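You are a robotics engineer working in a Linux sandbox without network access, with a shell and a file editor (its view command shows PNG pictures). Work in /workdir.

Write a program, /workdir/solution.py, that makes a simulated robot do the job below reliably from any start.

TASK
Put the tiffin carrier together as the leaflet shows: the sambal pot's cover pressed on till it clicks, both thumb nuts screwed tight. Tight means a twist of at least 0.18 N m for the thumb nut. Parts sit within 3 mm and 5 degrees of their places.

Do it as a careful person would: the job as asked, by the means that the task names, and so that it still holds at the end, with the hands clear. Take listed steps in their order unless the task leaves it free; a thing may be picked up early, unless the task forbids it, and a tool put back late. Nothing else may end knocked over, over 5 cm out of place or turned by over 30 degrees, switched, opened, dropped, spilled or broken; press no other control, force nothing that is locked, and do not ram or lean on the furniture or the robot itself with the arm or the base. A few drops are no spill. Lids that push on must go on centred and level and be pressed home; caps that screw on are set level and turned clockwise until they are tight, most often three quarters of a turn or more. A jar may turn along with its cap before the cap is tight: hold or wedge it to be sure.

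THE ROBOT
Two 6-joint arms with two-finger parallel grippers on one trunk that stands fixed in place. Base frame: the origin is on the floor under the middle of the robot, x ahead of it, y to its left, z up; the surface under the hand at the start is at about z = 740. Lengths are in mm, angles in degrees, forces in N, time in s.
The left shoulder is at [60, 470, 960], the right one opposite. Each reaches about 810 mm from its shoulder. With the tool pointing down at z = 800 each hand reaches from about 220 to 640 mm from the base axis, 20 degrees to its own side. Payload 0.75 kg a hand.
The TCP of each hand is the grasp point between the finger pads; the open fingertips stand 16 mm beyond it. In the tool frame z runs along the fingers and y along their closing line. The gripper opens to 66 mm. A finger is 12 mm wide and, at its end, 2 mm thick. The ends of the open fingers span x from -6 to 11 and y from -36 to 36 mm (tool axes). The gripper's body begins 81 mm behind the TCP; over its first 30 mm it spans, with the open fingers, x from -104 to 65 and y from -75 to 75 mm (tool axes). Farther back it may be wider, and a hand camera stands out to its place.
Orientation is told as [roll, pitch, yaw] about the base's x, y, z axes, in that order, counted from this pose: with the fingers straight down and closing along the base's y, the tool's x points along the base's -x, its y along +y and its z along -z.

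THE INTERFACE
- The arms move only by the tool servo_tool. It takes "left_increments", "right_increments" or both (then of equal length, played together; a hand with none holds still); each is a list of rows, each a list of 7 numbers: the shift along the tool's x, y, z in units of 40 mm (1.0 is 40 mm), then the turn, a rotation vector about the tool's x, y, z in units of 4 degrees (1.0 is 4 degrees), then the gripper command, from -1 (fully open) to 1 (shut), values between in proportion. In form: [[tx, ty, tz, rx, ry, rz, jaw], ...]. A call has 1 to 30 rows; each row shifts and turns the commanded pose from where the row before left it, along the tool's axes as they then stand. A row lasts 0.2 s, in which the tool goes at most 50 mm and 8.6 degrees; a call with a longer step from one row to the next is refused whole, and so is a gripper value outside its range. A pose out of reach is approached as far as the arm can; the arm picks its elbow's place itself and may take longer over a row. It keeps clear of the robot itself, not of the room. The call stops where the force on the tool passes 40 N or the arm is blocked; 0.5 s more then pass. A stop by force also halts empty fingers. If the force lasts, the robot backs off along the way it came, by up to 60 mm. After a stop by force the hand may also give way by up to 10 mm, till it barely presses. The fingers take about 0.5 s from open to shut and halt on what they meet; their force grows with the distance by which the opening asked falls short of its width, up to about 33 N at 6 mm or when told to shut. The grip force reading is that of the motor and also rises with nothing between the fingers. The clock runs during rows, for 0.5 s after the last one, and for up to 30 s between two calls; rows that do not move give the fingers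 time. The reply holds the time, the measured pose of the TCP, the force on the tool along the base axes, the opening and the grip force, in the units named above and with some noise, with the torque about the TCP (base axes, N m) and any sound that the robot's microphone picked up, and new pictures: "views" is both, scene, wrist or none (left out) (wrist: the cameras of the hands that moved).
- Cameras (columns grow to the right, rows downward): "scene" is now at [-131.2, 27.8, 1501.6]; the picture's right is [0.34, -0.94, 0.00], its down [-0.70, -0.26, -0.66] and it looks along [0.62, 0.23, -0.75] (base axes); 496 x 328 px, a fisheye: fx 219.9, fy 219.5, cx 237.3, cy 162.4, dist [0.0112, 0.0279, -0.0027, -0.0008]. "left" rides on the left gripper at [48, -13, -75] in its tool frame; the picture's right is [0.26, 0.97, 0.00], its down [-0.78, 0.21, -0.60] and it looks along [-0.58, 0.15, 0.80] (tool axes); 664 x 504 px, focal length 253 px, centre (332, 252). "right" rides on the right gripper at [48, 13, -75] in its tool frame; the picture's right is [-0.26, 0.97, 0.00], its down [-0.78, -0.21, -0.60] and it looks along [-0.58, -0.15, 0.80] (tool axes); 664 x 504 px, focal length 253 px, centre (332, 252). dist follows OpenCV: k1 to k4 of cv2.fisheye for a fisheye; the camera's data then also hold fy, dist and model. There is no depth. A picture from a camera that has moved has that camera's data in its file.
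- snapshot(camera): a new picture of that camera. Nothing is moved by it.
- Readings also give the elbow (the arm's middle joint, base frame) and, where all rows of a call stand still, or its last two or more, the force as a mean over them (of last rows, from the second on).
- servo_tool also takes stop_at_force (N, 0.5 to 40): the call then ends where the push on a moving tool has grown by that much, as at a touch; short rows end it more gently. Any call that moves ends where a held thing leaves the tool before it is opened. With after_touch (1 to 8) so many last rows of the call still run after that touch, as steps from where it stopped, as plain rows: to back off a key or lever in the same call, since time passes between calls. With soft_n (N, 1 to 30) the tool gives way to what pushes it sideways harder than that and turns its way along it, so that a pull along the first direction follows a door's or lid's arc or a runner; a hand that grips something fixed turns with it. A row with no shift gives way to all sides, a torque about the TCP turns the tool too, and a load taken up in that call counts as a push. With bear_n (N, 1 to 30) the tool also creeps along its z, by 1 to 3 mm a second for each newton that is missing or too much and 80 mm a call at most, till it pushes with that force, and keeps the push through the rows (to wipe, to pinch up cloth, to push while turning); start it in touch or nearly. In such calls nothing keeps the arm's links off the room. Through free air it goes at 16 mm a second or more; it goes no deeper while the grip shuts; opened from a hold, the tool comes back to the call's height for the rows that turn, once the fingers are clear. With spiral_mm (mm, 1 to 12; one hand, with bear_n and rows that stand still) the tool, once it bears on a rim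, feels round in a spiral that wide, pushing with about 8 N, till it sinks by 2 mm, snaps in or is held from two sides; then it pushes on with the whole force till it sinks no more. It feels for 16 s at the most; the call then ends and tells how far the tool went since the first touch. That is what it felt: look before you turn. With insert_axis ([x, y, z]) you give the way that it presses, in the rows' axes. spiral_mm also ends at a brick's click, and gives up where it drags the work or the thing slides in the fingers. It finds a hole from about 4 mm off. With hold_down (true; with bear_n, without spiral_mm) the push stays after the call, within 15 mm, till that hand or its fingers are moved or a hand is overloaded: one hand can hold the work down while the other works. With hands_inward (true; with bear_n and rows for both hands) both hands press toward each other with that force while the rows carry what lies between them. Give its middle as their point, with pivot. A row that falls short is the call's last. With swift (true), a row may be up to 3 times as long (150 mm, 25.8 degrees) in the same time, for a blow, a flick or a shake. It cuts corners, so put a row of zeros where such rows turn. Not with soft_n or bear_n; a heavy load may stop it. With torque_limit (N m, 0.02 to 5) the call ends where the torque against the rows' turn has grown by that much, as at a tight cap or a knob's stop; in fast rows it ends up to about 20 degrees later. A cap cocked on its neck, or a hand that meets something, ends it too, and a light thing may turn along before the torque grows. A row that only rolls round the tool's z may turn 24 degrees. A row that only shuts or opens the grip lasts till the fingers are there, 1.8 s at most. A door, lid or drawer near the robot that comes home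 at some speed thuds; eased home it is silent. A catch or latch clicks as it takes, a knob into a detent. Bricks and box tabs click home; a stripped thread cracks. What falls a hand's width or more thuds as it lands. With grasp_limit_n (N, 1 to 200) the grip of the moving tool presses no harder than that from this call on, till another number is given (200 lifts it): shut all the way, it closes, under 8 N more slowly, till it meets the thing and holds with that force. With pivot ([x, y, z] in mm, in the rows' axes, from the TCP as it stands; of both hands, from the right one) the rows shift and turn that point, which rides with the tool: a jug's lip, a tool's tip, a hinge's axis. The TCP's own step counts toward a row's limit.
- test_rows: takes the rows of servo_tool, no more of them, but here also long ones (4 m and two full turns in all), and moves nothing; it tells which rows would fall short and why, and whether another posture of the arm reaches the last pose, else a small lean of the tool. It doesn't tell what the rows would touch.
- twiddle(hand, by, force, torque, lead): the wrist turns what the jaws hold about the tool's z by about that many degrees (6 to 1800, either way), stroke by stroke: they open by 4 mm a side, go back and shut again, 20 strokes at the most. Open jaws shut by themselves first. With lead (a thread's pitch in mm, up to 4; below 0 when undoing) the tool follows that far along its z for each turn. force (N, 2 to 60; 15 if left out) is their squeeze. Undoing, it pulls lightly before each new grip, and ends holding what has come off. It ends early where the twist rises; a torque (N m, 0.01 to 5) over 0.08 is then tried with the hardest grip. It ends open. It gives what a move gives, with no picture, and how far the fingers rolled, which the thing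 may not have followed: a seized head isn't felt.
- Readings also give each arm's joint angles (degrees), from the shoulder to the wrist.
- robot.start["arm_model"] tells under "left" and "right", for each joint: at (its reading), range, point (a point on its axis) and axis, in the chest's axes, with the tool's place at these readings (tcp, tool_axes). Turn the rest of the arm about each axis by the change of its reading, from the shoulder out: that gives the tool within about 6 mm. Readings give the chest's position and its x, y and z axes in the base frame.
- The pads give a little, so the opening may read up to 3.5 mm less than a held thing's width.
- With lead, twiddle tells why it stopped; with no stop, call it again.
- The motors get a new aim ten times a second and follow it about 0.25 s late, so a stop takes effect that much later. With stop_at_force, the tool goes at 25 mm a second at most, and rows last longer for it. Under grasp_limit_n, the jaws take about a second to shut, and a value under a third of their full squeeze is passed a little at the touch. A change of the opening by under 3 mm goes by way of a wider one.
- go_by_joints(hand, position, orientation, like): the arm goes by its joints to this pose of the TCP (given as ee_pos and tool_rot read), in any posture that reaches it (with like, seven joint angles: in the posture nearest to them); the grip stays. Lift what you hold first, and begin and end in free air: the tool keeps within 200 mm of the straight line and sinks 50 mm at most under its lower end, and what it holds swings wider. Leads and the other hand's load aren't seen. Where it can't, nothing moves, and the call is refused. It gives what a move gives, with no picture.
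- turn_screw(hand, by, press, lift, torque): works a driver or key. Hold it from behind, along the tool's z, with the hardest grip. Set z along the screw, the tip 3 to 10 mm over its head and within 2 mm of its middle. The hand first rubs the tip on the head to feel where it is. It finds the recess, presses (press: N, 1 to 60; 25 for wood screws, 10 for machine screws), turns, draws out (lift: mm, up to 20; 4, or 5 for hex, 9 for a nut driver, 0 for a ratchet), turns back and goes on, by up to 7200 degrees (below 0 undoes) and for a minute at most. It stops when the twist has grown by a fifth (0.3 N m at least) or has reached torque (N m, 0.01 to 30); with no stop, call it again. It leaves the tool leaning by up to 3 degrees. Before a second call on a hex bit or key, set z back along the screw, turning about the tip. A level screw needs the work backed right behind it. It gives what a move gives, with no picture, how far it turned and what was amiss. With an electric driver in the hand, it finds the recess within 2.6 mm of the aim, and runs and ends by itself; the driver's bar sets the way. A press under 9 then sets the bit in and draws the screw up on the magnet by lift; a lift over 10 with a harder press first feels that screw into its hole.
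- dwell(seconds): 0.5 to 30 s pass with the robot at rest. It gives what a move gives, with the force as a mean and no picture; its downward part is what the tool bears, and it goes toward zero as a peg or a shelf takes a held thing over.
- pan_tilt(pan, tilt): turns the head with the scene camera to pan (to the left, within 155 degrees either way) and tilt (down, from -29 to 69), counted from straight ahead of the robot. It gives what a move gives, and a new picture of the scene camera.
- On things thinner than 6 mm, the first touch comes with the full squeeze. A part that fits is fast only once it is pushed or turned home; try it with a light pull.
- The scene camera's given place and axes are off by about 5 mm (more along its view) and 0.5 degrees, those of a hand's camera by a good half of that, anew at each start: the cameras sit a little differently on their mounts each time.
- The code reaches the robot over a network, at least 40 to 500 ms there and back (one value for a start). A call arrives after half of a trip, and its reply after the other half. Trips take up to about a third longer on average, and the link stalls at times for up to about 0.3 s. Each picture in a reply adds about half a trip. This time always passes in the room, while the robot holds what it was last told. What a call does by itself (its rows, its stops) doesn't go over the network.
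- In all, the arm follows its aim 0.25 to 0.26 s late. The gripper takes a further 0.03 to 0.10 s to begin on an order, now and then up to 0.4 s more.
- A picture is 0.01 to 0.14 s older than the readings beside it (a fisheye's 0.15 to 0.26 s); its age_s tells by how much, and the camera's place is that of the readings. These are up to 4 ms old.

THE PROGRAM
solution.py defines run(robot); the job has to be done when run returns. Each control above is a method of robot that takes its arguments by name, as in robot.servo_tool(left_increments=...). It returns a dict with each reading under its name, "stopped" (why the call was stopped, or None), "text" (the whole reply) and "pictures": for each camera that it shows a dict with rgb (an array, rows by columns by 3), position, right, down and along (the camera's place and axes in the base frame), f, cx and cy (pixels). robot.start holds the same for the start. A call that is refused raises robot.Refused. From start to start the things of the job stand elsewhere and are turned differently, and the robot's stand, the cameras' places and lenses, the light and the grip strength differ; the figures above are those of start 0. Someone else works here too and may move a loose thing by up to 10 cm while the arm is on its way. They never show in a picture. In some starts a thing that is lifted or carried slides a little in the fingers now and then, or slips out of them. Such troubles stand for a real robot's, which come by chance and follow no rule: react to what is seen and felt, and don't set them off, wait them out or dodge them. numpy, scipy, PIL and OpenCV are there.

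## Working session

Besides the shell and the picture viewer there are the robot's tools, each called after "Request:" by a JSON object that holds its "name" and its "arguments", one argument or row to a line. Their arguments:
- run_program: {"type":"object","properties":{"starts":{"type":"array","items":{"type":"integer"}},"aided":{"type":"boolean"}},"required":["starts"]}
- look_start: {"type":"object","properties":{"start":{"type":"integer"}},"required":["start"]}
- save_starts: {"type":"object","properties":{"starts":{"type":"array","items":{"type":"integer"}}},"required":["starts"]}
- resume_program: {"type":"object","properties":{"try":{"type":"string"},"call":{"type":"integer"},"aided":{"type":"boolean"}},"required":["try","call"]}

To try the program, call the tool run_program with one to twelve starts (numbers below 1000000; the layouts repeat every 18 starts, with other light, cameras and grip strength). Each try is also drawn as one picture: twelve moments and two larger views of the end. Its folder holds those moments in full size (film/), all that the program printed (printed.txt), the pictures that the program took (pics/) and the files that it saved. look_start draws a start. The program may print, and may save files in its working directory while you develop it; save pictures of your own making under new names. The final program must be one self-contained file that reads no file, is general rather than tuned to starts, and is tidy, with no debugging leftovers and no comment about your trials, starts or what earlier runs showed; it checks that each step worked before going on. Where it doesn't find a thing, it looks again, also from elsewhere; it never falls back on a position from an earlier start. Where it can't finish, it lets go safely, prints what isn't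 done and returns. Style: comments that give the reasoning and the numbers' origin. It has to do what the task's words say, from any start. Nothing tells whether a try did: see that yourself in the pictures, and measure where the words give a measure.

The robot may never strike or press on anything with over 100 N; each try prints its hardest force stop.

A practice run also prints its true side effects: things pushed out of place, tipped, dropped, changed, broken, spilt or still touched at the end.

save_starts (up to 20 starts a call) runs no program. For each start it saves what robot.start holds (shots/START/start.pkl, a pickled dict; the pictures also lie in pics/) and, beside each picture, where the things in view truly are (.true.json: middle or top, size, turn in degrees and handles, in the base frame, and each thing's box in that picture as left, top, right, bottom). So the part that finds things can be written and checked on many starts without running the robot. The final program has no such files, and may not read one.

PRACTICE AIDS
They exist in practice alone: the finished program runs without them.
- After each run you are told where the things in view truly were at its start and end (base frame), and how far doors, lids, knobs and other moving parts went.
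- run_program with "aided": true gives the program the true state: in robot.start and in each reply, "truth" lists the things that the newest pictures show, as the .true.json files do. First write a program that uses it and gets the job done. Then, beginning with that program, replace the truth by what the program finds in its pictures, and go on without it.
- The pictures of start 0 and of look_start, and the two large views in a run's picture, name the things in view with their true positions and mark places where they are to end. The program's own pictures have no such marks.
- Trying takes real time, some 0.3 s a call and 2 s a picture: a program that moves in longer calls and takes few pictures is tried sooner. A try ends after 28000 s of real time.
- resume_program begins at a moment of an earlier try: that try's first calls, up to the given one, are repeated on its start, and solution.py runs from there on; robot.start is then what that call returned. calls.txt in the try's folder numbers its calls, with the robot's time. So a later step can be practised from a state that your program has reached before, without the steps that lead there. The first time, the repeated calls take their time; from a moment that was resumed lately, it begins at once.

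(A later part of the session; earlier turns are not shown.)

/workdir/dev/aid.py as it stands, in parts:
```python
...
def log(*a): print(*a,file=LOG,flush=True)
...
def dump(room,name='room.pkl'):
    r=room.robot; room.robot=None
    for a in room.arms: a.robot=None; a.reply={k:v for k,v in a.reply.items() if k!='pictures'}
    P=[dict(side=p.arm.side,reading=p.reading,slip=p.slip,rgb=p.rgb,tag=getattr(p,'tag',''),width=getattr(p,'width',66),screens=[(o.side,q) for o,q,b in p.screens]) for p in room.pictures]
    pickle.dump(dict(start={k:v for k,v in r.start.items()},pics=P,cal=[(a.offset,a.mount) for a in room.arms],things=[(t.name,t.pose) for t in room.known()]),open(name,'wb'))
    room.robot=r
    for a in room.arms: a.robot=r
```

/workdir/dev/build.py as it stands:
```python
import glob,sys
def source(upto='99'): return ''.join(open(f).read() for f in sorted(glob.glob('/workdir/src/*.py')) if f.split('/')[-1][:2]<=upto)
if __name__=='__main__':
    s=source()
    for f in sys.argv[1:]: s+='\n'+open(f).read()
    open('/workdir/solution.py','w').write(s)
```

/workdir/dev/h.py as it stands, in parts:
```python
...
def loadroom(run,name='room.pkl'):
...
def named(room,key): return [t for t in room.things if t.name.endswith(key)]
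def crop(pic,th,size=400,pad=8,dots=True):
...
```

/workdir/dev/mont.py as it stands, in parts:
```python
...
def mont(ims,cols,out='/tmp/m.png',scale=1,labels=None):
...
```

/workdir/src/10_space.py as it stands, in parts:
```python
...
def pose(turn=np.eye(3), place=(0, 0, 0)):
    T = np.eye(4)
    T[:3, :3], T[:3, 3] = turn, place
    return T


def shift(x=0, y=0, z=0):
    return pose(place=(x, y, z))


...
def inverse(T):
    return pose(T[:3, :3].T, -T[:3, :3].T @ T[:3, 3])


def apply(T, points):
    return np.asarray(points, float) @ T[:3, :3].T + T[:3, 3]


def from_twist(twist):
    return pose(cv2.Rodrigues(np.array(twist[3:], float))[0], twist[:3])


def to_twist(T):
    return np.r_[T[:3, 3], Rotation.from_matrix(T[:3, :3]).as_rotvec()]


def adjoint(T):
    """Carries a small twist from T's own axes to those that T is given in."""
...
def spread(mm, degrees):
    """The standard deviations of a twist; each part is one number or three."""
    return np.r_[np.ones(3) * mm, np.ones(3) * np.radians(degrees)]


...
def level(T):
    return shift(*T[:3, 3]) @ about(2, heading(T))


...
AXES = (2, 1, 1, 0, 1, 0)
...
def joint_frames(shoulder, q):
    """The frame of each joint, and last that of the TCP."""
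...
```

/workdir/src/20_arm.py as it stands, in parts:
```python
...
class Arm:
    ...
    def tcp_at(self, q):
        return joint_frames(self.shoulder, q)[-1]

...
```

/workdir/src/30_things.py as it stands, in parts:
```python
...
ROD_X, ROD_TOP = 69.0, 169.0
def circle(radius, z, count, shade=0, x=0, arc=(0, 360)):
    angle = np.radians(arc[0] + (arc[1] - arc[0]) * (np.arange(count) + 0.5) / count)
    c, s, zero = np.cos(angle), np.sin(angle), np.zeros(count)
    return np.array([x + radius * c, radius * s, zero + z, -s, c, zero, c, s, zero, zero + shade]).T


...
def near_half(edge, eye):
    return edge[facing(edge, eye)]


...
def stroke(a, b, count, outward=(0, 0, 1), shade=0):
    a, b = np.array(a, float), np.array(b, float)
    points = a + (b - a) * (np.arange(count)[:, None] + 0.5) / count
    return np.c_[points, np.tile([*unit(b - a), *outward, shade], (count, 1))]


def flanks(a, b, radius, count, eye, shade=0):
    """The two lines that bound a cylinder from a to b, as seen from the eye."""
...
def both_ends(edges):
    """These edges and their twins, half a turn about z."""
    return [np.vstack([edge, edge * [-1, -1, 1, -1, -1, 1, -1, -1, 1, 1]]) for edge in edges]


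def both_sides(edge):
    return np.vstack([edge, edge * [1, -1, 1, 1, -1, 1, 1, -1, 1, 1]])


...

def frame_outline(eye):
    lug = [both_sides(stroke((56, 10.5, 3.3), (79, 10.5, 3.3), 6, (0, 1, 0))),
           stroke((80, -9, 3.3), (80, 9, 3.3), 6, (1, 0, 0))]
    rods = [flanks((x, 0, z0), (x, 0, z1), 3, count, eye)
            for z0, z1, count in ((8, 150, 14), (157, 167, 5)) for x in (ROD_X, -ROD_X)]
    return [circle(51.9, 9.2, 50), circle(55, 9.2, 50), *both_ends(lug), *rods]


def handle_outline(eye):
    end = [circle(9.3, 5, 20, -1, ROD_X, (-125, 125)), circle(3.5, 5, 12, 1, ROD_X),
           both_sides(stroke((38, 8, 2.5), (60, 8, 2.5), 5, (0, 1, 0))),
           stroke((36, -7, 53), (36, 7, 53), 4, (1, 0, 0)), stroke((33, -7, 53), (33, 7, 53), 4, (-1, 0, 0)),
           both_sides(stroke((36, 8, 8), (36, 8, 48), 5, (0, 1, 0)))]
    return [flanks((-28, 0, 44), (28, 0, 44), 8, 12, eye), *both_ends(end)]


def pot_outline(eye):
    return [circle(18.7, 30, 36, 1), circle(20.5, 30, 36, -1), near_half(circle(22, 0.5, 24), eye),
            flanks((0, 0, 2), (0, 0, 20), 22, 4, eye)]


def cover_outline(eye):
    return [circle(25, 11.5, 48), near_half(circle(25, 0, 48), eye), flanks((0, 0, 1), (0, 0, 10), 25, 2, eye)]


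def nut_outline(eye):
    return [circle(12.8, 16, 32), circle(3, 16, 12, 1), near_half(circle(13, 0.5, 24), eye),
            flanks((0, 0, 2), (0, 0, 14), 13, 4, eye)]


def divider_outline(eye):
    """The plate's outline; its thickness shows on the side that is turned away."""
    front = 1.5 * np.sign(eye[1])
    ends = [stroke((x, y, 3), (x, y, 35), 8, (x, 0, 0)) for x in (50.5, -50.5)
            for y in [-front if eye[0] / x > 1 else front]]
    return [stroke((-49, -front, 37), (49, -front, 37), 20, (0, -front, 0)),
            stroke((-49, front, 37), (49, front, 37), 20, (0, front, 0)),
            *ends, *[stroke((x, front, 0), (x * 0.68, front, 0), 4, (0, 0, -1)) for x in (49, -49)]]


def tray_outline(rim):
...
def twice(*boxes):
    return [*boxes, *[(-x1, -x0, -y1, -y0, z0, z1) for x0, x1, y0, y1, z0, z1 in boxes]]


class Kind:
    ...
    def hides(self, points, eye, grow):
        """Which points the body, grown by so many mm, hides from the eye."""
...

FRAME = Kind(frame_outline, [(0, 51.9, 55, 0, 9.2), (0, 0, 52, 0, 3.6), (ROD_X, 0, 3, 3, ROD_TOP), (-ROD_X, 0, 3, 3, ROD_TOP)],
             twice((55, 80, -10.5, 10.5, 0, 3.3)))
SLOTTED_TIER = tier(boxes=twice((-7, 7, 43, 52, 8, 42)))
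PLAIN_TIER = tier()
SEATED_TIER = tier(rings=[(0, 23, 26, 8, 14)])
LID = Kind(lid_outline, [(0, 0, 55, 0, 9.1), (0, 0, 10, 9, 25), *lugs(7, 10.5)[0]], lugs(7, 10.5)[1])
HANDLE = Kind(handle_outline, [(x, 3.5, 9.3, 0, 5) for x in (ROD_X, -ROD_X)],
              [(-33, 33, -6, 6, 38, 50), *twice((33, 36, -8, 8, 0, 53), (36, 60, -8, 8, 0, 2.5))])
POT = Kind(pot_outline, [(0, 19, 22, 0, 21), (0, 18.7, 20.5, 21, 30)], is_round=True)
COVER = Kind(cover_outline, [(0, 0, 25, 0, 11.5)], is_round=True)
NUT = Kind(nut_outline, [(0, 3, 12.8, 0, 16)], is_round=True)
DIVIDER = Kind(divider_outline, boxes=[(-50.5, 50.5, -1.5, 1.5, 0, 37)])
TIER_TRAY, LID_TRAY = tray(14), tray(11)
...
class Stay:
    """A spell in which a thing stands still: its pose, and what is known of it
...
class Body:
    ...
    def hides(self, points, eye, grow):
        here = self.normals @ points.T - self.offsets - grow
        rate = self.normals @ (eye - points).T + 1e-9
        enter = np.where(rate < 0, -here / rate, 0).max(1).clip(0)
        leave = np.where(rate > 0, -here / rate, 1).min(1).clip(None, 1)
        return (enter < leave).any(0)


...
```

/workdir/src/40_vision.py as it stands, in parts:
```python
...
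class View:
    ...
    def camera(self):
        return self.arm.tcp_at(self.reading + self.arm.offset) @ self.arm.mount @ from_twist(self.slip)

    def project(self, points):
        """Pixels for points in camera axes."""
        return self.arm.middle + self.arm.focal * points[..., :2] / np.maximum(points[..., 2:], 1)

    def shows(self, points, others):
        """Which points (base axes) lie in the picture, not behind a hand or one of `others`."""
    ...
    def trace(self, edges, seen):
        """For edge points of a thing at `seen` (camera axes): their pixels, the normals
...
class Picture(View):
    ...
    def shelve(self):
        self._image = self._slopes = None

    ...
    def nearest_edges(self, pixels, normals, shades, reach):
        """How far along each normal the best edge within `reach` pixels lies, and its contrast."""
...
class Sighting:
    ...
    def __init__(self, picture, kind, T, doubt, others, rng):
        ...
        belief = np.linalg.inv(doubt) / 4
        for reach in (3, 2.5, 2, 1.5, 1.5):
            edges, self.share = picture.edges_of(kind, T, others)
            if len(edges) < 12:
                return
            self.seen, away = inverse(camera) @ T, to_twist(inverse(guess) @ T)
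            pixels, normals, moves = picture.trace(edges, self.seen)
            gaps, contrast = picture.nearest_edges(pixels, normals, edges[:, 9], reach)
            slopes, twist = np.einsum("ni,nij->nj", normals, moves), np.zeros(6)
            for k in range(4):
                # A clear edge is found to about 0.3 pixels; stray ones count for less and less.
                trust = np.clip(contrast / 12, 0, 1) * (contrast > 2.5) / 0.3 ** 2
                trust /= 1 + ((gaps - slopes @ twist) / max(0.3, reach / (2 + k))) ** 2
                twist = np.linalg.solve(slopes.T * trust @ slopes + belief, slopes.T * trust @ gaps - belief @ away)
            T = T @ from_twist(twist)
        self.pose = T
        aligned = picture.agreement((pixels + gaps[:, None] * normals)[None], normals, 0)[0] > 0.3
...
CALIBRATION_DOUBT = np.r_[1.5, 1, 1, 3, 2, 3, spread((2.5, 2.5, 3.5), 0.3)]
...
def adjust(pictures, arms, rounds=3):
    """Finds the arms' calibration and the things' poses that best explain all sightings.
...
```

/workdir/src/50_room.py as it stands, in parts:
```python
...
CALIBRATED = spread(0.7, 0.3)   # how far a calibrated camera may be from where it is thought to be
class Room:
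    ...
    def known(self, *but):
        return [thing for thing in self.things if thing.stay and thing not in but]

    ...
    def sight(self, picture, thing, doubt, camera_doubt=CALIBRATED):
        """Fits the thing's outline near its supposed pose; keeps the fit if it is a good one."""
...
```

View /tmp/m.png

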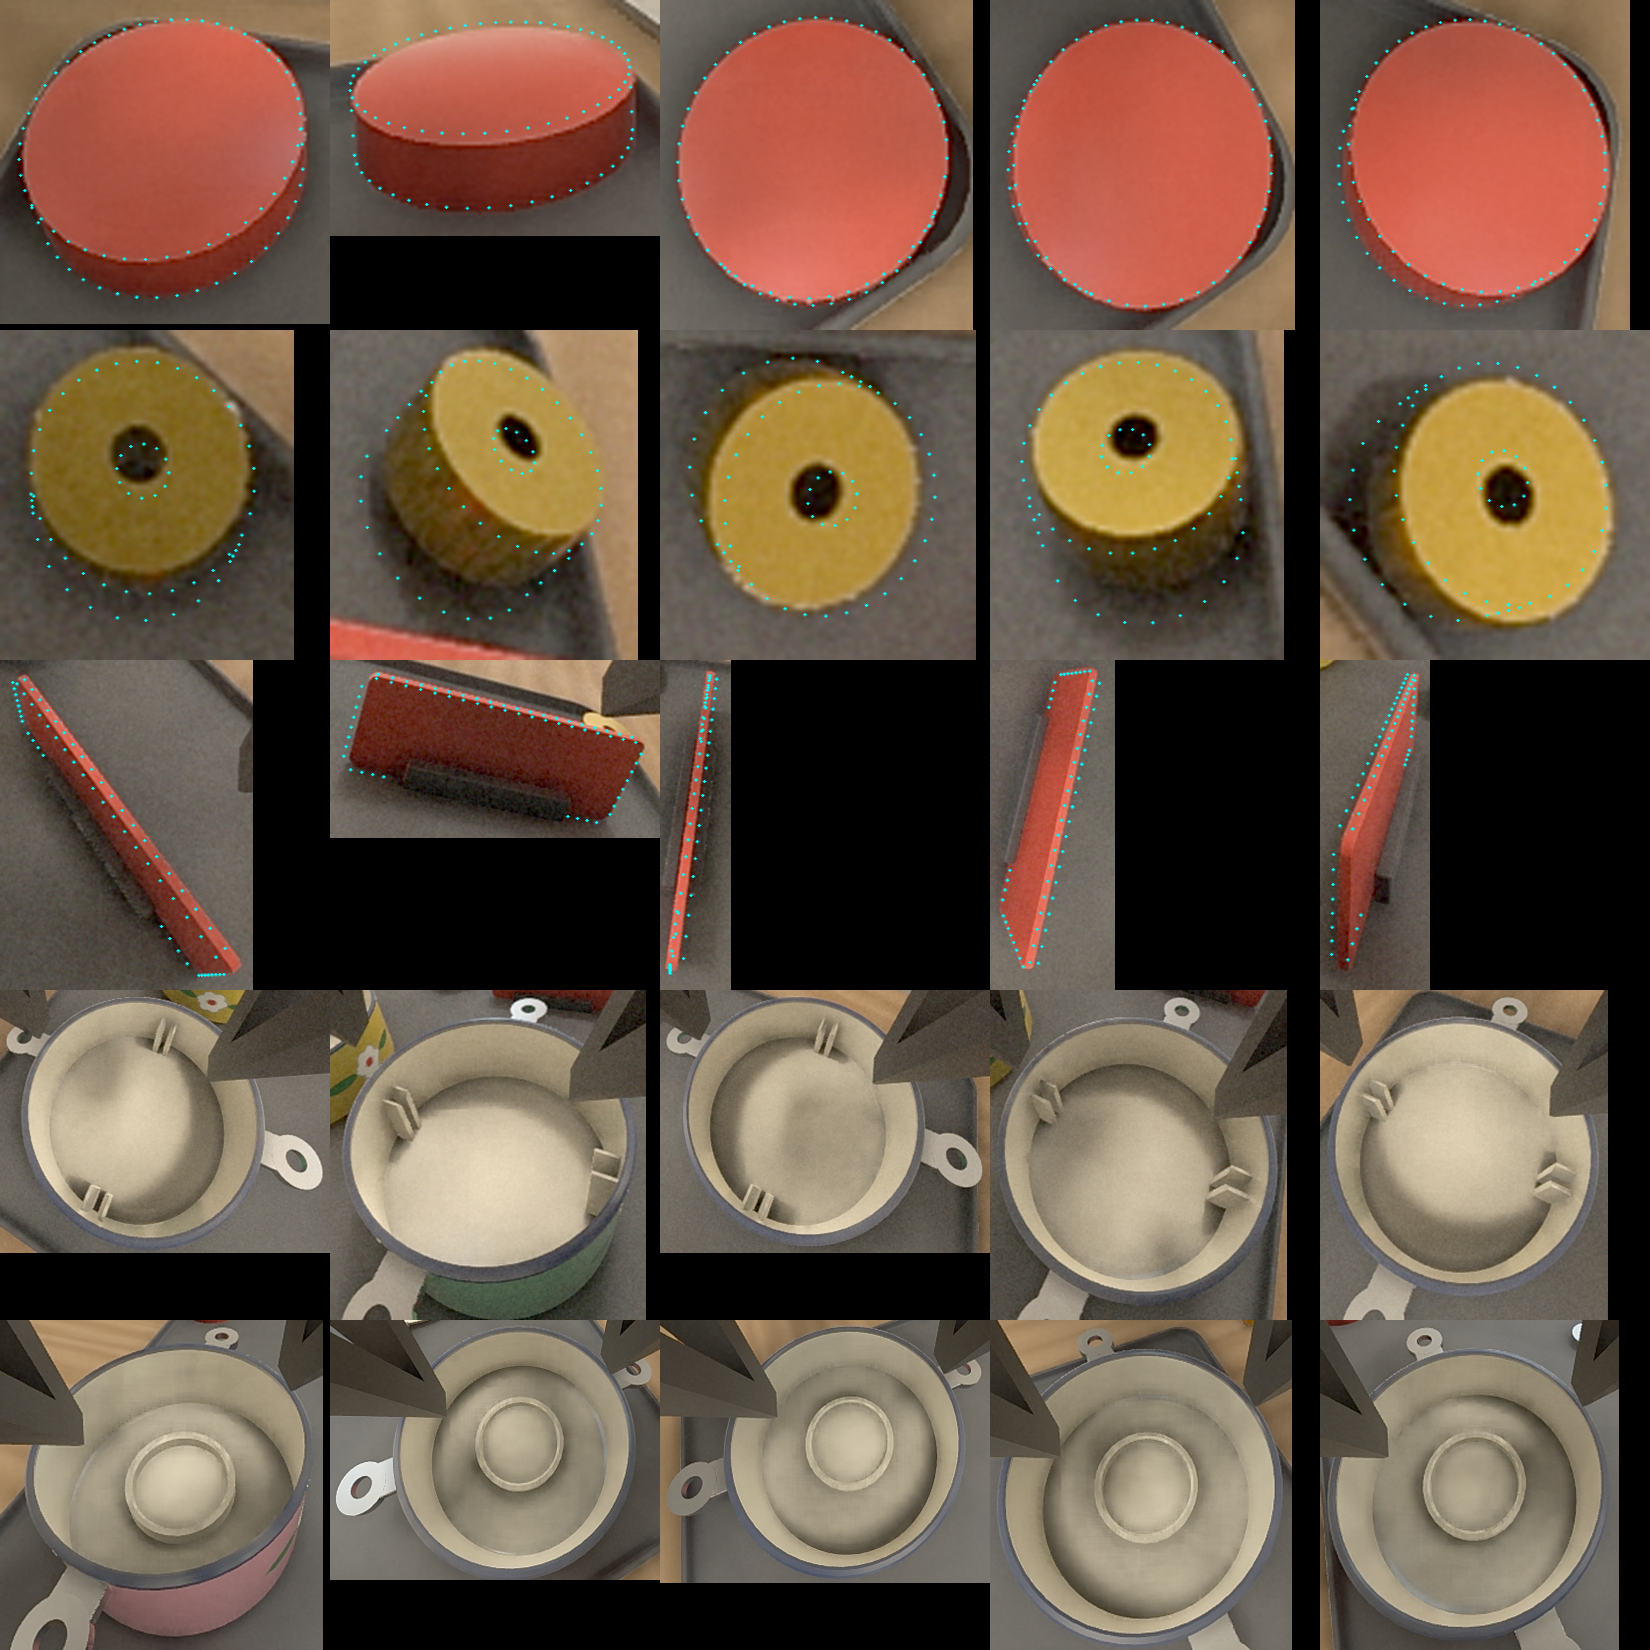

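```bash
cd /workdir; cat > dev/fit.py <<'E'
exec(open('/workdir/dev/h.py').read())
def resight(room,keys,doubt,cam=CALIBRATED,far=330,skip=()):
    for p in room.pictures:
        if p.tag in('hand','own'): continue
        p.sightings=[]
        for th in room.things:
            big=th.kind in (SLOTTED_TIER,PLAIN_TIER,SEATED_TIER,LID)
            if (big or any(th.name.endswith(k) for k in keys)) and th.name not in skip and np.linalg.norm(th.pose[:3,3]-p.camera[:3,3])<(450 if big else far):
                s=room.sight(p,th,doubt,cam)
                if s.is_good and s.share<.45: p.sightings.pop()
        p.shelve()
    adjust(room.pictures,room.arms,4)
def fitparams(rooms,key,fn,P,fixed=(),reach=2,its=3,free_pose=True):
    names=[n for n in P if n not in fixed]
    for it in range(its):
        rows=[];R=[];W=[];blocks=[]
        for room in rooms:
            for th in named(room,key):
                for p in room.pictures:
                    if not any(s.thing is th for s in p.sightings) or np.linalg.norm(th.pose[:3,3]-p.camera[:3,3])>260: continue
                    eye=apply(inverse(th.pose),p.camera[:3,3]); E=np.vstack(fn(eye,**P)); seen=inverse(p.camera)@th.pose
                    ok=~th.kind.hides(E[:,:3],eye,-1.0)&p.shows(apply(th.pose,E[:,:3]),room.known(th))
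                    if ok.sum()<5: continue
                    u,n,mv=p.trace(E[ok],seen); g,c=p.nearest_edges(u,n,E[ok,9],reach); p.shelve()
                    J=[]
                    for nm in names:
                        E2=np.vstack(fn(eye,**{**P,nm:P[nm]+.01}))
                        J.append(np.sum((p.project(apply(seen,E2[ok,:3]))-u)*n,1)/.01 if len(E2)==len(E) else 0*g)
                    blocks.append((id(th),np.array(J).T,np.einsum('ni,nij->nj',n,mv),g,c))
        ths=list({b[0] for b in blocks}); N=len(names)+6*len(ths)+6*len(blocks); x=np.zeros(N)
        pri=np.r_[[3.]*len(names),np.tile(spread((2,2,.1),(.3,.3,2) if 'handle' not in key and 'divider' not in key else 3) if free_pose else spread(.01,.01),len(ths)),np.tile(spread(.2,.1),len(blocks))]
        if 'handle' in key: pri[len(names)+2:len(names)+6*len(ths):6]=2
        A=[];G=[];C=[]
        for i,(t,J,S,g,c) in enumerate(blocks):
            a=np.zeros((len(g),N)); a[:,:len(names)]=J; k=len(names)+6*ths.index(t); a[:,k:k+6]=S; k=len(names)+6*len(ths)+6*i; a[:,k:k+6]=S; A.append(a);G.append(g);C.append(c)
        A=np.vstack(A);G=np.concatenate(G);C=np.concatenate(C)
        for k in range(6):
            w=np.clip(C/12,0,1)*(C>2.5)/.3**2/(1+((G-A@x)/max(.35,reach/(1+k)))**2); H=A.T*w@A+np.diag(pri**-2); x=np.linalg.solve(H,A.T*w@G)
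        for i,nm in enumerate(names): P[nm]+=x[i]
    sd=np.sqrt(np.diag(np.linalg.inv(H)))
    print(key,len(blocks),'inl %.2f'%np.mean((abs(G-A@x)<.75)&(C>2.5)),' '.join(f'{n}={P[n]:.2f}±{s:.2f}' for n,s in zip(names,sd)))
    return P
E
cat > /tmp/a.py <<'E'
exec(open('/workdir/dev/fit.py').read())
rooms=[loadroom('008_start4'),loadroom('008_start9')]
def pot(eye,ri,ro,h,rb,hb): return [circle(ri,h,36,1),circle(ro,h,36,-1),near_half(circle(rb,hb,24),eye),flanks((0,0,4),(0,0,26),rb,4,eye)]
def cover(eye,r,h,rb,hb): return [circle(r,h,48),near_half(circle(rb,hb,48),eye),flanks((0,0,1),(0,0,10),rb,2,eye)]
def nut(eye,r,h,ri,rb,hb): return [circle(r,h,32),circle(ri,h,12,1),near_half(circle(rb,hb,24),eye),flanks((0,0,2),(0,0,14),rb,4,eye)]
def handle(eye,ro,ri,he,ex,w,hs,xo,xi,ht,wp,rb,zb):
    end=[circle(ro,he,20,0,ex,(-125,125)),circle(ri,he,12,1,ex),both_sides(stroke((38,w,hs),(60,w,hs),5,(0,1,0))),stroke((xo,-7,ht),(xo,7,ht),4,(1,0,0)),stroke((xi,-7,ht),(xi,7,ht),4,(-1,0,0)),both_sides(stroke((xo,wp,8),(xo,wp,48),5,(0,1,0)))]
    return [flanks((-26,0,zb),(26,0,zb),rb,12,eye),*both_ends(end)]
def frame(eye,ri,ro,h,w,hl,xl,rr,rt,rx):
    lug=[both_sides(stroke((56,w,hl),(79,w,hl),6,(0,1,0))),stroke((xl,-9,hl),(xl,9,hl),6,(1,0,0))]
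    rods=[flanks((x,0,z0),(x,0,z1),r,count,eye) for z0,z1,count,r in((8,150,14,rr),(155,165,5,rt)) for x in(rx,-rx)]
    return [circle(ri,h,50),circle(ro,h,50),*both_ends(lug),*rods]
def divider(eye,t,l,h,hb):
    front=t*np.sign(eye[1]); ends=[stroke((x,y,4),(x,y,33),8,(x,0,0)) for x in(l,-l) for y in[-front if eye[0]/x>1 else front]]
    return [stroke((-47,-front,h),(47,-front,h),20,(0,-front,0)),stroke((-47,front,h),(47,front,h),20,(0,front,0)),*ends,*[stroke((x,front,hb),(x*.72,front,hb),4,(0,0,-1)) for x in(47,-47)]]
M={'pot':(POT,pot,dict(ri=20.3,ro=22,h=30,rb=21.5,hb=.5)),'cover':(COVER,cover,dict(r=24.8,h=10.5,rb=24.5,hb=0)),'nut':(NUT,nut,dict(r=12,h=16,ri=3,rb=12,hb=.5)),
 'handle':(HANDLE,handle,dict(ro=9.3,ri=3.5,he=5,ex=69,w=8,hs=2.5,xo=33,xi=31,ht=53,wp=8,rb=8.5,zb=44)),'frame':(FRAME,frame,dict(ri=51.9,ro=55,h=9.2,w=10.5,hl=3.3,xl=80,rr=3,rt=3,rx=69)),'divider':(DIVIDER,divider,dict(t=1.4,l=50.5,h=37,hb=0))}
POT.rings[:,1:3]=[20.3,22]; NUT.rings[0,2]=12; COVER.rings[0,4]=10.5; HANDLE.boxes[:,:2]*=np.where(abs(HANDLE.boxes[:,:2])<40,.92,1)
for k,(kind,fn,P) in M.items(): kind.outline=(lambda fn,P:lambda eye:fn(eye,**P))(fn,P)
for room in rooms:
    for th in room.things:
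        th.stay.doubt=spread((2,2,.2),(.3,.3,2)) if th.kind not in(HANDLE,DIVIDER) else spread(2,3)
        if th.kind!=HANDLE: th.stay.guess=level(th.pose); th.stay.guess[2,3]=740 if th.pose[2,3]<742 else 744
for it in range(4):
    for room in rooms:
        resight(room,list(M),spread(1.5,1.5) if it==0 else spread(.5,.5))
        S=[s for p in room.pictures for s in p.sightings]
        print(len(S),'misfit %.1f'%np.median([s.misfit for s in S]),'slip',np.std([p.slip for p in room.pictures if p.sightings],0)*[1,1,1,57,57,57],*[np.r_[a.offset,to_twist(inverse(a.told_mount)@a.mount)[:3]] for a in room.arms])
    for k,(kind,fn,P) in M.items(): fitparams(rooms,k,fn,P,fixed=('he',) if k=='handle' else (),its=2)
for room in rooms:
    for th in room.things:
        S=[s for p in room.pictures for s in p.sightings if s.thing is th]
        if S: print(th.name,len(S),'match %.2f misfit %.1f'%(np.median([s.match for s in S]),np.median([s.misfit for s in S])),to_twist(inverse(th.stay.guess)@th.pose)*[1,1,1,57,57,57])
pickle.dump([dict(cal=[(a.offset,a.mount) for a in r.arms],slips=[p.slip for p in r.pictures],poses=[t.pose for t in r.things]) for r in rooms],open('/tmp/cal8.pkl','wb'))
ims=[]
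for key in ['handle']:
  for room in rooms:
    for p in room.pictures:
        if p.tag==key: ims.append(crop(p,named(room,key)[0],size=400))
mont(ims,5)
E
time python3 /tmp/a.py | tail -32
```

```text
frame 8 inl 0.92 ri=51.83±0.04 ro=54.98±0.04 h=9.43±0.16 w=10.60±0.03 hl=3.46±0.16 xl=79.73±0.06 rr=2.86±0.01 rt=2.93±0.02 rx=68.85±0.06
divider 19 inl 0.98 t=1.56±0.01 l=50.15±0.04 h=36.93±0.11 hb=0.44±0.12
111 misfit 2.4 slip [0.14 0.14 0.12 0.05 0.05 0.05] [ 1.44 -0.1  -0.05 -4.08  0.99  1.02  2.18 -1.19  3.53] [-0.15  0.06  0.06  0.59 -0.08 -1.23 -2.56  3.26  1.09]
85 misfit 2.9 slip [0.12 0.12 0.11 0.05 0.03 0.04] [-0.06 -0.04  0.14  1.06  0.14 -1.56 -1.07  0.98 -5.03] [ 0.03 -0.11  0.03  1.2  -0.96  0.31 -0.75  4.08  0.82]
pot 14 inl 0.90 ri=20.24±0.02 ro=22.10±0.02 h=29.98±0.11 rb=21.89±0.02 hb=1.35±0.13
cover 7 inl 0.94 r=25.15±0.03 h=10.54±0.16 rb=25.00±0.04 hb=0.02±0.17
nut 21 inl 0.89 r=12.61±0.01 h=15.72±0.11 ri=3.07±0.01 rb=12.55±0.02 hb=3.78±0.12
handle 13 inl 0.92 ro=9.56±0.01 ri=3.47±0.01 ex=68.94±0.05 w=7.91±0.02 hs=2.08±0.03 xo=33.22±0.03 xi=30.28±0.04 ht=49.44±0.06 wp=7.62±0.03 rb=8.79±0.01 zb=41.97±0.04
frame 8 inl 0.92 ri=51.84±0.04 ro=55.00±0.04 h=9.44±0.16 w=10.61±0.03 hl=3.47±0.16 xl=79.76±0.06 rr=2.86±0.01 rt=2.92±0.02 rx=68.87±0.06
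divider 19 inl 0.98 t=1.56±0.01 l=50.14±0.04 h=36.95±0.11 hb=0.47±0.12
tiffin frame 12 match 0.81 misfit 1.8 [-0.26 -0.89  0.01 -0.07  0.07 -0.09]
green tiffin tier 15 match 0.89 misfit 2.2 [ 0.27 -0.6  -0.03  0.18  0.17 -0.01]
yellow tiffin tier 14 match 0.91 misfit 2.4 [-0.24  0.53  0.22 -0.12 -0.1  -0.02]
pink tiffin tier 11 match 0.85 misfit 3.7 [ 1.22 -0.16 -0.53  0.11 -0.12 -0.06]
tier divider 15 match 0.96 misfit 2.6 [-1.44 -1.6  -0.18  0.18 -0.23  0.02]
sambal pot 11 match 0.88 misfit 1.5 [-2.12  0.09  0.18 -0.02 -0.25 -0.  ]
tiffin lid 5 match 0.97 misfit 2.4 [-0.19  1.34 -0.08 -0.16  0.47 -0.04]
tiffin handle 5 match 0.95 misfit 0.4 [ 1.68  0.53  1.63 -0.23 -1.86 -0.02]
sambal pot cover 7 match 0.95 misfit 3.8 [ 0.83  0.22 -0.03 -0.17 -0.02  0.  ]
thumb nut 11 match 0.90 misfit 1.7 [-1.93  1.33 -0.21 -0.03 -0.24  0.  ]
thumb nut 5 match 0.92 misfit 2.7 [ 0.54  0.99  0.19  0.13  0.09 -0.  ]
tiffin frame 7 match 0.90 misfit 0.8 [-3.76  1.7  -0.02  0.15 -0.16  0.62]
green tiffin tier 11 match 0.84 misfit 5.5 [-1.15 -0.48 -0.06  0.12  0.09  0.18]
yellow tiffin tier 11 match 0.88 misfit 5.0 [-1.57 -0.39  0.02  0.09 -0.05  0.16]
pink tiffin tier 12 match 0.83 misfit 2.4 [ 0.01 -0.98 -0.09  0.05  0.2   0.08]
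tier divider 5 match 0.98 misfit 3.5 [-0.21  2.29  0.01  0.03 -0.02  0.62]
sambal pot 6 match 0.82 misfit 4.7 [ 2.58  2.24  0.16 -0.03  0.1  -0.  ]
tiffin lid 6 match 0.93 misfit 5.7 [-0.84 -0.44  0.32  0.59  0.17  0.07]
tiffin handle 8 match 0.93 misfit 3.6 [-2.03 -4.5   2.66  0.62 -1.61 -0.02]
sambal pot cover 2 match 0.94 misfit 3.9 [ 4.11  3.33  1.02 -0.45 -0.23 -0.  ]
thumb nut 10 match 0.91 misfit 5.4 [-3.44 -0.88 -0.12 -0.53 -0.05 -0.  ]
thumb nut 7 match 0.87 misfit 2.0 [-0.22  4.17  0.03 -0.03 -0.07 -0.  ]
real	1m14.811s
user	1m14.405s
sys	0m4.600s
```

```bash
cd /workdir; python3 - <<'E'
s=open('/workdir/src/30_things.py').read()
def rep(name,new):
    global s
    a=s.index(f'def {name}('); b=s.index('\n\n\n',a); s=s[:a]+new.strip('\n')+s[b:]
rep('frame_outline','''
def frame_outline(eye):
    lug = [both_sides(stroke((56, 10.6, 3.4), (79, 10.6, 3.4), 6, (0, 1, 0))),
           stroke((79.9, -9, 3.4), (79.9, 9, 3.4), 6, (1, 0, 0))]
    rods = [flanks((x, 0, z0), (x, 0, z1), 2.9, count, eye)
            for z0, z1, count in ((8, 150, 28), (154, 166, 6)) for x in (ROD_X, -ROD_X)]
    return [circle(51.85, 9.3, 50), circle(55, 9.3, 50), *both_ends(lug), *rods]
''')
rep('handle_outline','''
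def handle_outline(eye):
    end = [circle(9.55, 5, 20, 0, ROD_X, (-125, 125)), circle(3.47, 5, 12, 1, ROD_X),
           both_sides(stroke((38, 7.9, 2.1), (60, 7.9, 2.1), 5, (0, 1, 0))),
           stroke((33.2, -7, 49.5), (33.2, 7, 49.5), 4, (1, 0, 0)), stroke((30.3, -7, 49.5), (30.3, 7, 49.5), 4, (-1, 0, 0)),
           both_sides(stroke((33.2, 7.7, 8), (33.2, 7.7, 46), 5, (0, 1, 0)))]
    return [flanks((-26, 0, 42), (26, 0, 42), 8.8, 14, eye), *both_ends(end)]
''')
rep('pot_outline','''
def pot_outline(eye):
    return [circle(20.24, 30, 36, 1), circle(22.1, 30, 36, -1), near_half(circle(21.9, 1.3, 24), eye),
            flanks((0, 0, 4), (0, 0, 26), 21.9, 4, eye)]
''')
rep('cover_outline','''
def cover_outline(eye):
    return [circle(25.1, 10.6, 48), near_half(circle(25, 0, 48), eye), flanks((0, 0, 1), (0, 0, 10), 25, 2, eye)]
''')
rep('nut_outline','''
def nut_outline(eye):
    return [circle(12.6, 15.8, 32), circle(3.07, 15.8, 12, 1), near_half(circle(12.55, 3.8, 24), eye),
            flanks((0, 0, 5), (0, 0, 14), 12.55, 4, eye)]
''')
rep('divider_outline','''
def divider_outline(eye):
    """The plate's outline; its thickness shows on the side that is turned away."""
    front = 1.55 * np.sign(eye[1])
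    ends = [stroke((x, y, 4), (x, y, 33), 8, (x / 50.15, 0, 0)) for x in (50.15, -50.15)
            for y in [-front if eye[0] / x > 1 else front]]
    return [stroke((-47, -front, 37), (47, -front, 37), 20, (0, -front, 0)),
            stroke((-47, front, 37), (47, front, 37), 20, (0, front, 0)),
            *ends, *[stroke((x, front, 0.4), (x * 0.72, front, 0.4), 4, (0, 0, -1)) for x in (47, -47)]]
''')
s=s.replace('''[(-33, 33, -6, 6, 38, 50), *twice((33, 36, -8, 8, 0, 53), (36, 60, -8, 8, 0, 2.5))])''','''[(-30, 30, -6.2, 6.2, 35.8, 48.2), *twice((30.3, 33.2, -7.7, 7.7, 0, 49.5), (33, 60, -7.9, 7.9, 0, 2.1))])''')
s=s.replace("[(0, 19, 22, 0, 21), (0, 18.7, 20.5, 21, 30)]","[(0, 20.2, 22, 1.3, 30), (0, 0, 20, 0, 2)]").replace("[(0, 0, 25, 0, 11.5)]","[(0, 0, 25, 0, 10.6)]").replace("[(0, 3, 12.8, 0, 16)]","[(0, 3, 12.55, 3.8, 15.8), (0, 3, 6, 0, 4)]").replace("(-50.5, 50.5, -1.5, 1.5, 0, 37)","(-50.15, 50.15, -1.55, 1.55, 0.4, 37)")
s=s.replace("(0, 51.9, 55, 0, 9.2)","(0, 51.85, 55, 0, 9.3)").replace("(55, 80, -10.5, 10.5, 0, 3.3)","(55, 79.9, -10.6, 10.6, 0, 3.4)").replace("(ROD_X, 0, 3, 3, ROD_TOP), (-ROD_X, 0, 3, 3, ROD_TOP)","(ROD_X, 0, 2.9, 3, ROD_TOP), (-ROD_X, 0, 2.9, 3, ROD_TOP)")
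open('/workdir/src/30_things.py','w').write(s)
E
cat > /tmp/b.py <<'E'
exec(open('/workdir/dev/fit.py').read())
from scipy.optimize import least_squares
C=pickle.load(open('/tmp/cal8.pkl','rb'))
def grav(arm,q):
    F=joint_frames(arm.shoulder,q); T=F[-1]; s,e,w=F[1][:3,3],F[2][:3,3],F[4][:3,3]
    ms=[(0.79,s+(e-s)*.69,1),(0.32,e+(w-e)*.35,2),(0.41,e+(w-e)*.84,3),(.3,w+T[:3,2]*55,4),(.75,w+T[:3,2]*105+T[:3,0]*-20,5)]
    tau=np.zeros(6)
    for m,c,k in ms:
        for j in range(k+1): tau[j]+=F[j][:3,AXES[j]]@np.cross(c-F[j][:3,3],[0,0,-9.81*m])/1000
    return tau
out=[]
for run,c in zip(['008_start4','008_start9'],C):
    room=loadroom(run); true=[t.pose.copy() for t in room.things]
    for a,(o,m) in zip(room.arms,c['cal']): a.offset,a.mount=o,m
    for p,s in zip(room.pictures,c['slips']): p.slip=s
    for t,T in zip(room.things,c['poses']): t.stay=Stay(T,spread((2,2,.2),(.3,.3,2)))
    resight(room,['pot','nut','divider','frame','handle','cover'],spread(.5,.5))
    D=[dict(side=p.arm.side=='right',q=p.reading,tau=grav(p.arm,p.reading),S=[(room.things.index(s.thing),s.seen,s.weights,s.target) for s in p.sightings if s.match>.75 and not(run[-1]=='9' and 'cover' in s.thing.name)]) for p in room.pictures if p.sightings]
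    out.append((D,true,[t.name for t in room.things],[(a.shoulder,a.told_mount) for a in room.arms],c))
pickle.dump(out,open('/tmp/D8.pkl','wb'))
E
python3 /tmp/b.py
cat > /tmp/c.py <<'E'
exec(open('/workdir/dev/h.py').read())
for D,true,names,arms,c in pickle.load(open('/tmp/D8.pkl','rb')):
  for terms in [[],['flex'],['back'],['gain'],['sin'],['geo'],['flex','back'],['flex','back','geo','sin','gain']]:
    on=lambda k,v:v if k in terms else 1e-5
    pa=np.r_[CALIBRATION_DOUBT,[on('flex',1)]*6,[on('back',1)]*6,[on('gain',.02)]*6,[on('sin',1)]*12,spread(on('geo',3),on('geo',.5))]; na=len(pa)
    pri=np.r_[pa,pa,np.concatenate([spread((.4,.4,.2),(.2,.2,.4)) if 'handle' not in n else spread(3,3) for n in names]),np.tile(spread(.1,.04),len(D))]
    def cam(x,d):
        sh,M=arms[d['side']]; a=x[na*d['side']:][:na]; r=np.radians(d['q'])
        q=d['q']+a[:6]+a[12:18]*d['tau']+a[18:24]*np.tanh(d['tau']/.03)+a[24:30]*d['q']+a[30:36]*np.sin(r)+a[36:42]*np.cos(r)
        return shift(*sh)@from_twist(a[42:48])@joint_frames(np.zeros(3),q)[-1]@M@from_twist(a[6:12])
    x=np.zeros(len(pri)); k0=2*na; k1=k0+6*len(names)
    for s in (0,1): x[na*s:na*s+6]=c['cal'][s][0]
    for it in range(8):
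        H=np.diag(pri**-2); g=-x*pri**-2; cost=0; mis=[]
        for i,d in enumerate(D):
            Cm=cam(x,d); ia=np.arange(na)+na*d['side']; Jc=np.zeros((6,na))
            for j in range(na):
                if pa[j]>2e-5: y=x.copy(); y[ia[j]]+=1e-4; Jc[:,j]=to_twist(inverse(Cm)@cam(y,d))/1e-4
            Cm=Cm@from_twist(x[k1+6*i:][:6])
            for t,seen,W,tg in d['S']:
                loc=inverse(Cm)@true[t]@from_twist(x[k0+6*t:][:6]); r=W@to_twist(inverse(seen)@loc)-tg
                A=W@np.c_[-adjoint(inverse(loc))@np.c_[Jc,np.eye(6)],np.eye(6)]; sl=np.r_[ia,k1+6*i+np.arange(6),k0+6*t+np.arange(6)]; w=1/(1+r@r/25)
                H[np.ix_(sl,sl)]+=w*A.T@A; g[sl]-=w*A.T@r; cost+=25*np.log(1+r@r/25); mis.append(r@r)
        x=x+np.linalg.solve(H,g)
    z=x/pri; print(terms,'cost %.0f + arm %.0f things %.0f slip %.0f'%(cost,(z[:k0]**2).sum(),(z[k0:k1]**2).sum(),(z[k1:]**2).sum()),len(mis))
    if terms in([],['flex'],['flex','back']):
        for s in(0,1): a=x[na*s:][:na]; print('     ',a[:6],a[6:9],'flex',a[12:18],'back',a[18:24])
E
python3 /tmp/c.py
```

```text
[] cost 467 + arm 9 things 54 slip 138 102
      [ 1.61 -0.1  -0.1  -4.04  1.01  1.  ] [ 2.13 -1.18  3.52] flex [0. 0. 0. 0. 0. 0.] back [0. 0. 0. 0. 0. 0.]
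      [-0.21  0.08 -0.02  0.58 -0.08 -1.2 ] [-2.48  3.03  1.15] flex [0. 0. 0. 0. 0. 0.] back [0. 0. 0. 0. 0. 0.]
['flex'] cost 458 + arm 9 things 52 slip 123 102
      [ 1.61 -0.2  -0.1  -4.05  1.01  1.  ] [ 2.13 -1.07  3.4 ] flex [ 0.    0.01  0.01 -0.01 -0.11 -0.41] back [0. 0. 0. 0. 0. 0.]
      [-0.21  0.12 -0.1   0.58 -0.11 -1.2 ] [-2.48  3.08  1.05] flex [ 0.   -0.    0.02 -0.04 -0.06 -0.12] back [0. 0. 0. 0. 0. 0.]
['back'] cost 460 + arm 8 things 52 slip 125 102
['gain'] cost 446 + arm 9 things 47 slip 121 102
['sin'] cost 442 + arm 9 things 46 slip 114 102
['geo'] cost 457 + arm 9 things 41 slip 128 102
['flex', 'back'] cost 455 + arm 8 things 52 slip 114 102
      [ 1.61 -0.1  -0.07 -4.06  1.    1.01] [ 2.14 -1.1   3.41] flex [ 0.    0.01  0.02 -0.    0.02  0.1 ] back [ 0.   -0.1  -0.07 -0.   -0.05 -0.03]
      [-0.21  0.06 -0.06  0.58 -0.12 -1.2 ] [-2.48  3.05  1.05] flex [ 0.   -0.01  0.03 -0.03  0.01 -0.08] back [ 0.    0.06 -0.06 -0.   -0.03  0.  ]
['flex', 'back', 'geo', 'sin', 'gain'] cost 424 + arm 11 things 39 slip 95 102
[] cost 456 + arm 8 things 148 slip 109 76
      [-0.24  0.04 -0.07  1.07  0.25 -1.54] [-1.12  0.62 -4.83] flex [0. 0. 0. 0. 0. 0.] back [0. 0. 0. 0. 0. 0.]
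      [-0.02 -0.1   0.13  1.2  -0.91  0.37] [-0.61  4.64  0.26] flex [0. 0. 0. 0. 0. 0.] back [0. 0. 0. 0. 0. 0.]
['flex'] cost 434 + arm 8 things 117 slip 97 76
      [-0.25  0.08 -0.18  1.07  0.16 -1.55] [-1.14  0.56 -4.78] flex [ 0.   -0.01  0.06  0.07 -0.03  0.59] back [0. 0. 0. 0. 0. 0.]
      [-0.02 -0.46  0.11  1.2  -1.    0.38] [-0.61  4.3   0.72] flex [ 0.    0.02  0.06  0.18  0.05 -0.47] back [0. 0. 0. 0. 0. 0.]
['back'] cost 455 + arm 8 things 144 slip 104 76
['gain'] cost 413 + arm 8 things 94 slip 67 76
['sin'] cost 404 + arm 9 things 90 slip 54 76
['geo'] cost 401 + arm 9 things 101 slip 52 76
['flex', 'back'] cost 427 + arm 8 things 109 slip 91 76
      [-0.26  0.03 -0.1   1.07  0.15 -1.54] [-1.14  0.53 -4.81] flex [ 0.   -0.01  0.06  0.02  0.07  0.39] back [ 0.    0.03 -0.1   0.   -0.04  0.01]
      [-0.02 -0.22  0.04  1.19 -1.    0.39] [-0.65  4.32  0.71] flex [0.   0.02 0.07 0.23 0.19 0.6 ] back [ 0.   -0.22  0.04 -0.02 -0.06 -0.11]
['flex', 'back', 'geo', 'sin', 'gain'] cost 369 + arm 10 things 81 slip 40 76
```

```bash
cd /workdir; cat >> dev/h.py <<'E'
def wire(im,pic,T,body,S=1,col=(0,255,255)):
    for c in body.corners:
        P=apply(inverse(pic.camera)@T,c)
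        for i in range(8):
            for b in (1,2,4):
                if not i&b:
                    L=P[i]+(P[i|b]-P[i])*np.linspace(0,1,12)[:,None]; L=L[L[:,2]>5]
                    if len(L)>1: cv2.polylines(im,[np.round(((pic.project(L)+.5)*S-.5)*16).astype(np.int32)],False,col,1,cv2.LINE_AA,4)
E
cat > /tmp/a.py <<'E'
exec(open('/workdir/dev/h.py').read())
room=loadroom('008_start4'); c=pickle.load(open('/tmp/cal8.pkl','rb'))[0]; ims=[]
for a,(o,m) in zip(room.arms,c['cal']): a.offset,a.mount=o,m
for p in room.pictures:
    if p.tag=='hand':
        im=(255*(p.rgb/255.)**.45).astype(np.uint8); a,q,b=p.screens[0]; wire(im,p,a.tcp_at(q+a.offset),b); ims.append(im[::-1,::-1])
own=[p for p in room.pictures if p.tag=='own']
for p in (own[0],own[-1]):
    im=(255*(p.rgb/255.)**.6).astype(np.uint8); wire(im,p,p.camera@inverse(p.arm.mount),p.fingers); ims.append(im[::-1,::-1])
mont(ims,3)
E
python3 /tmp/a.py
```

```text
(no output)
```

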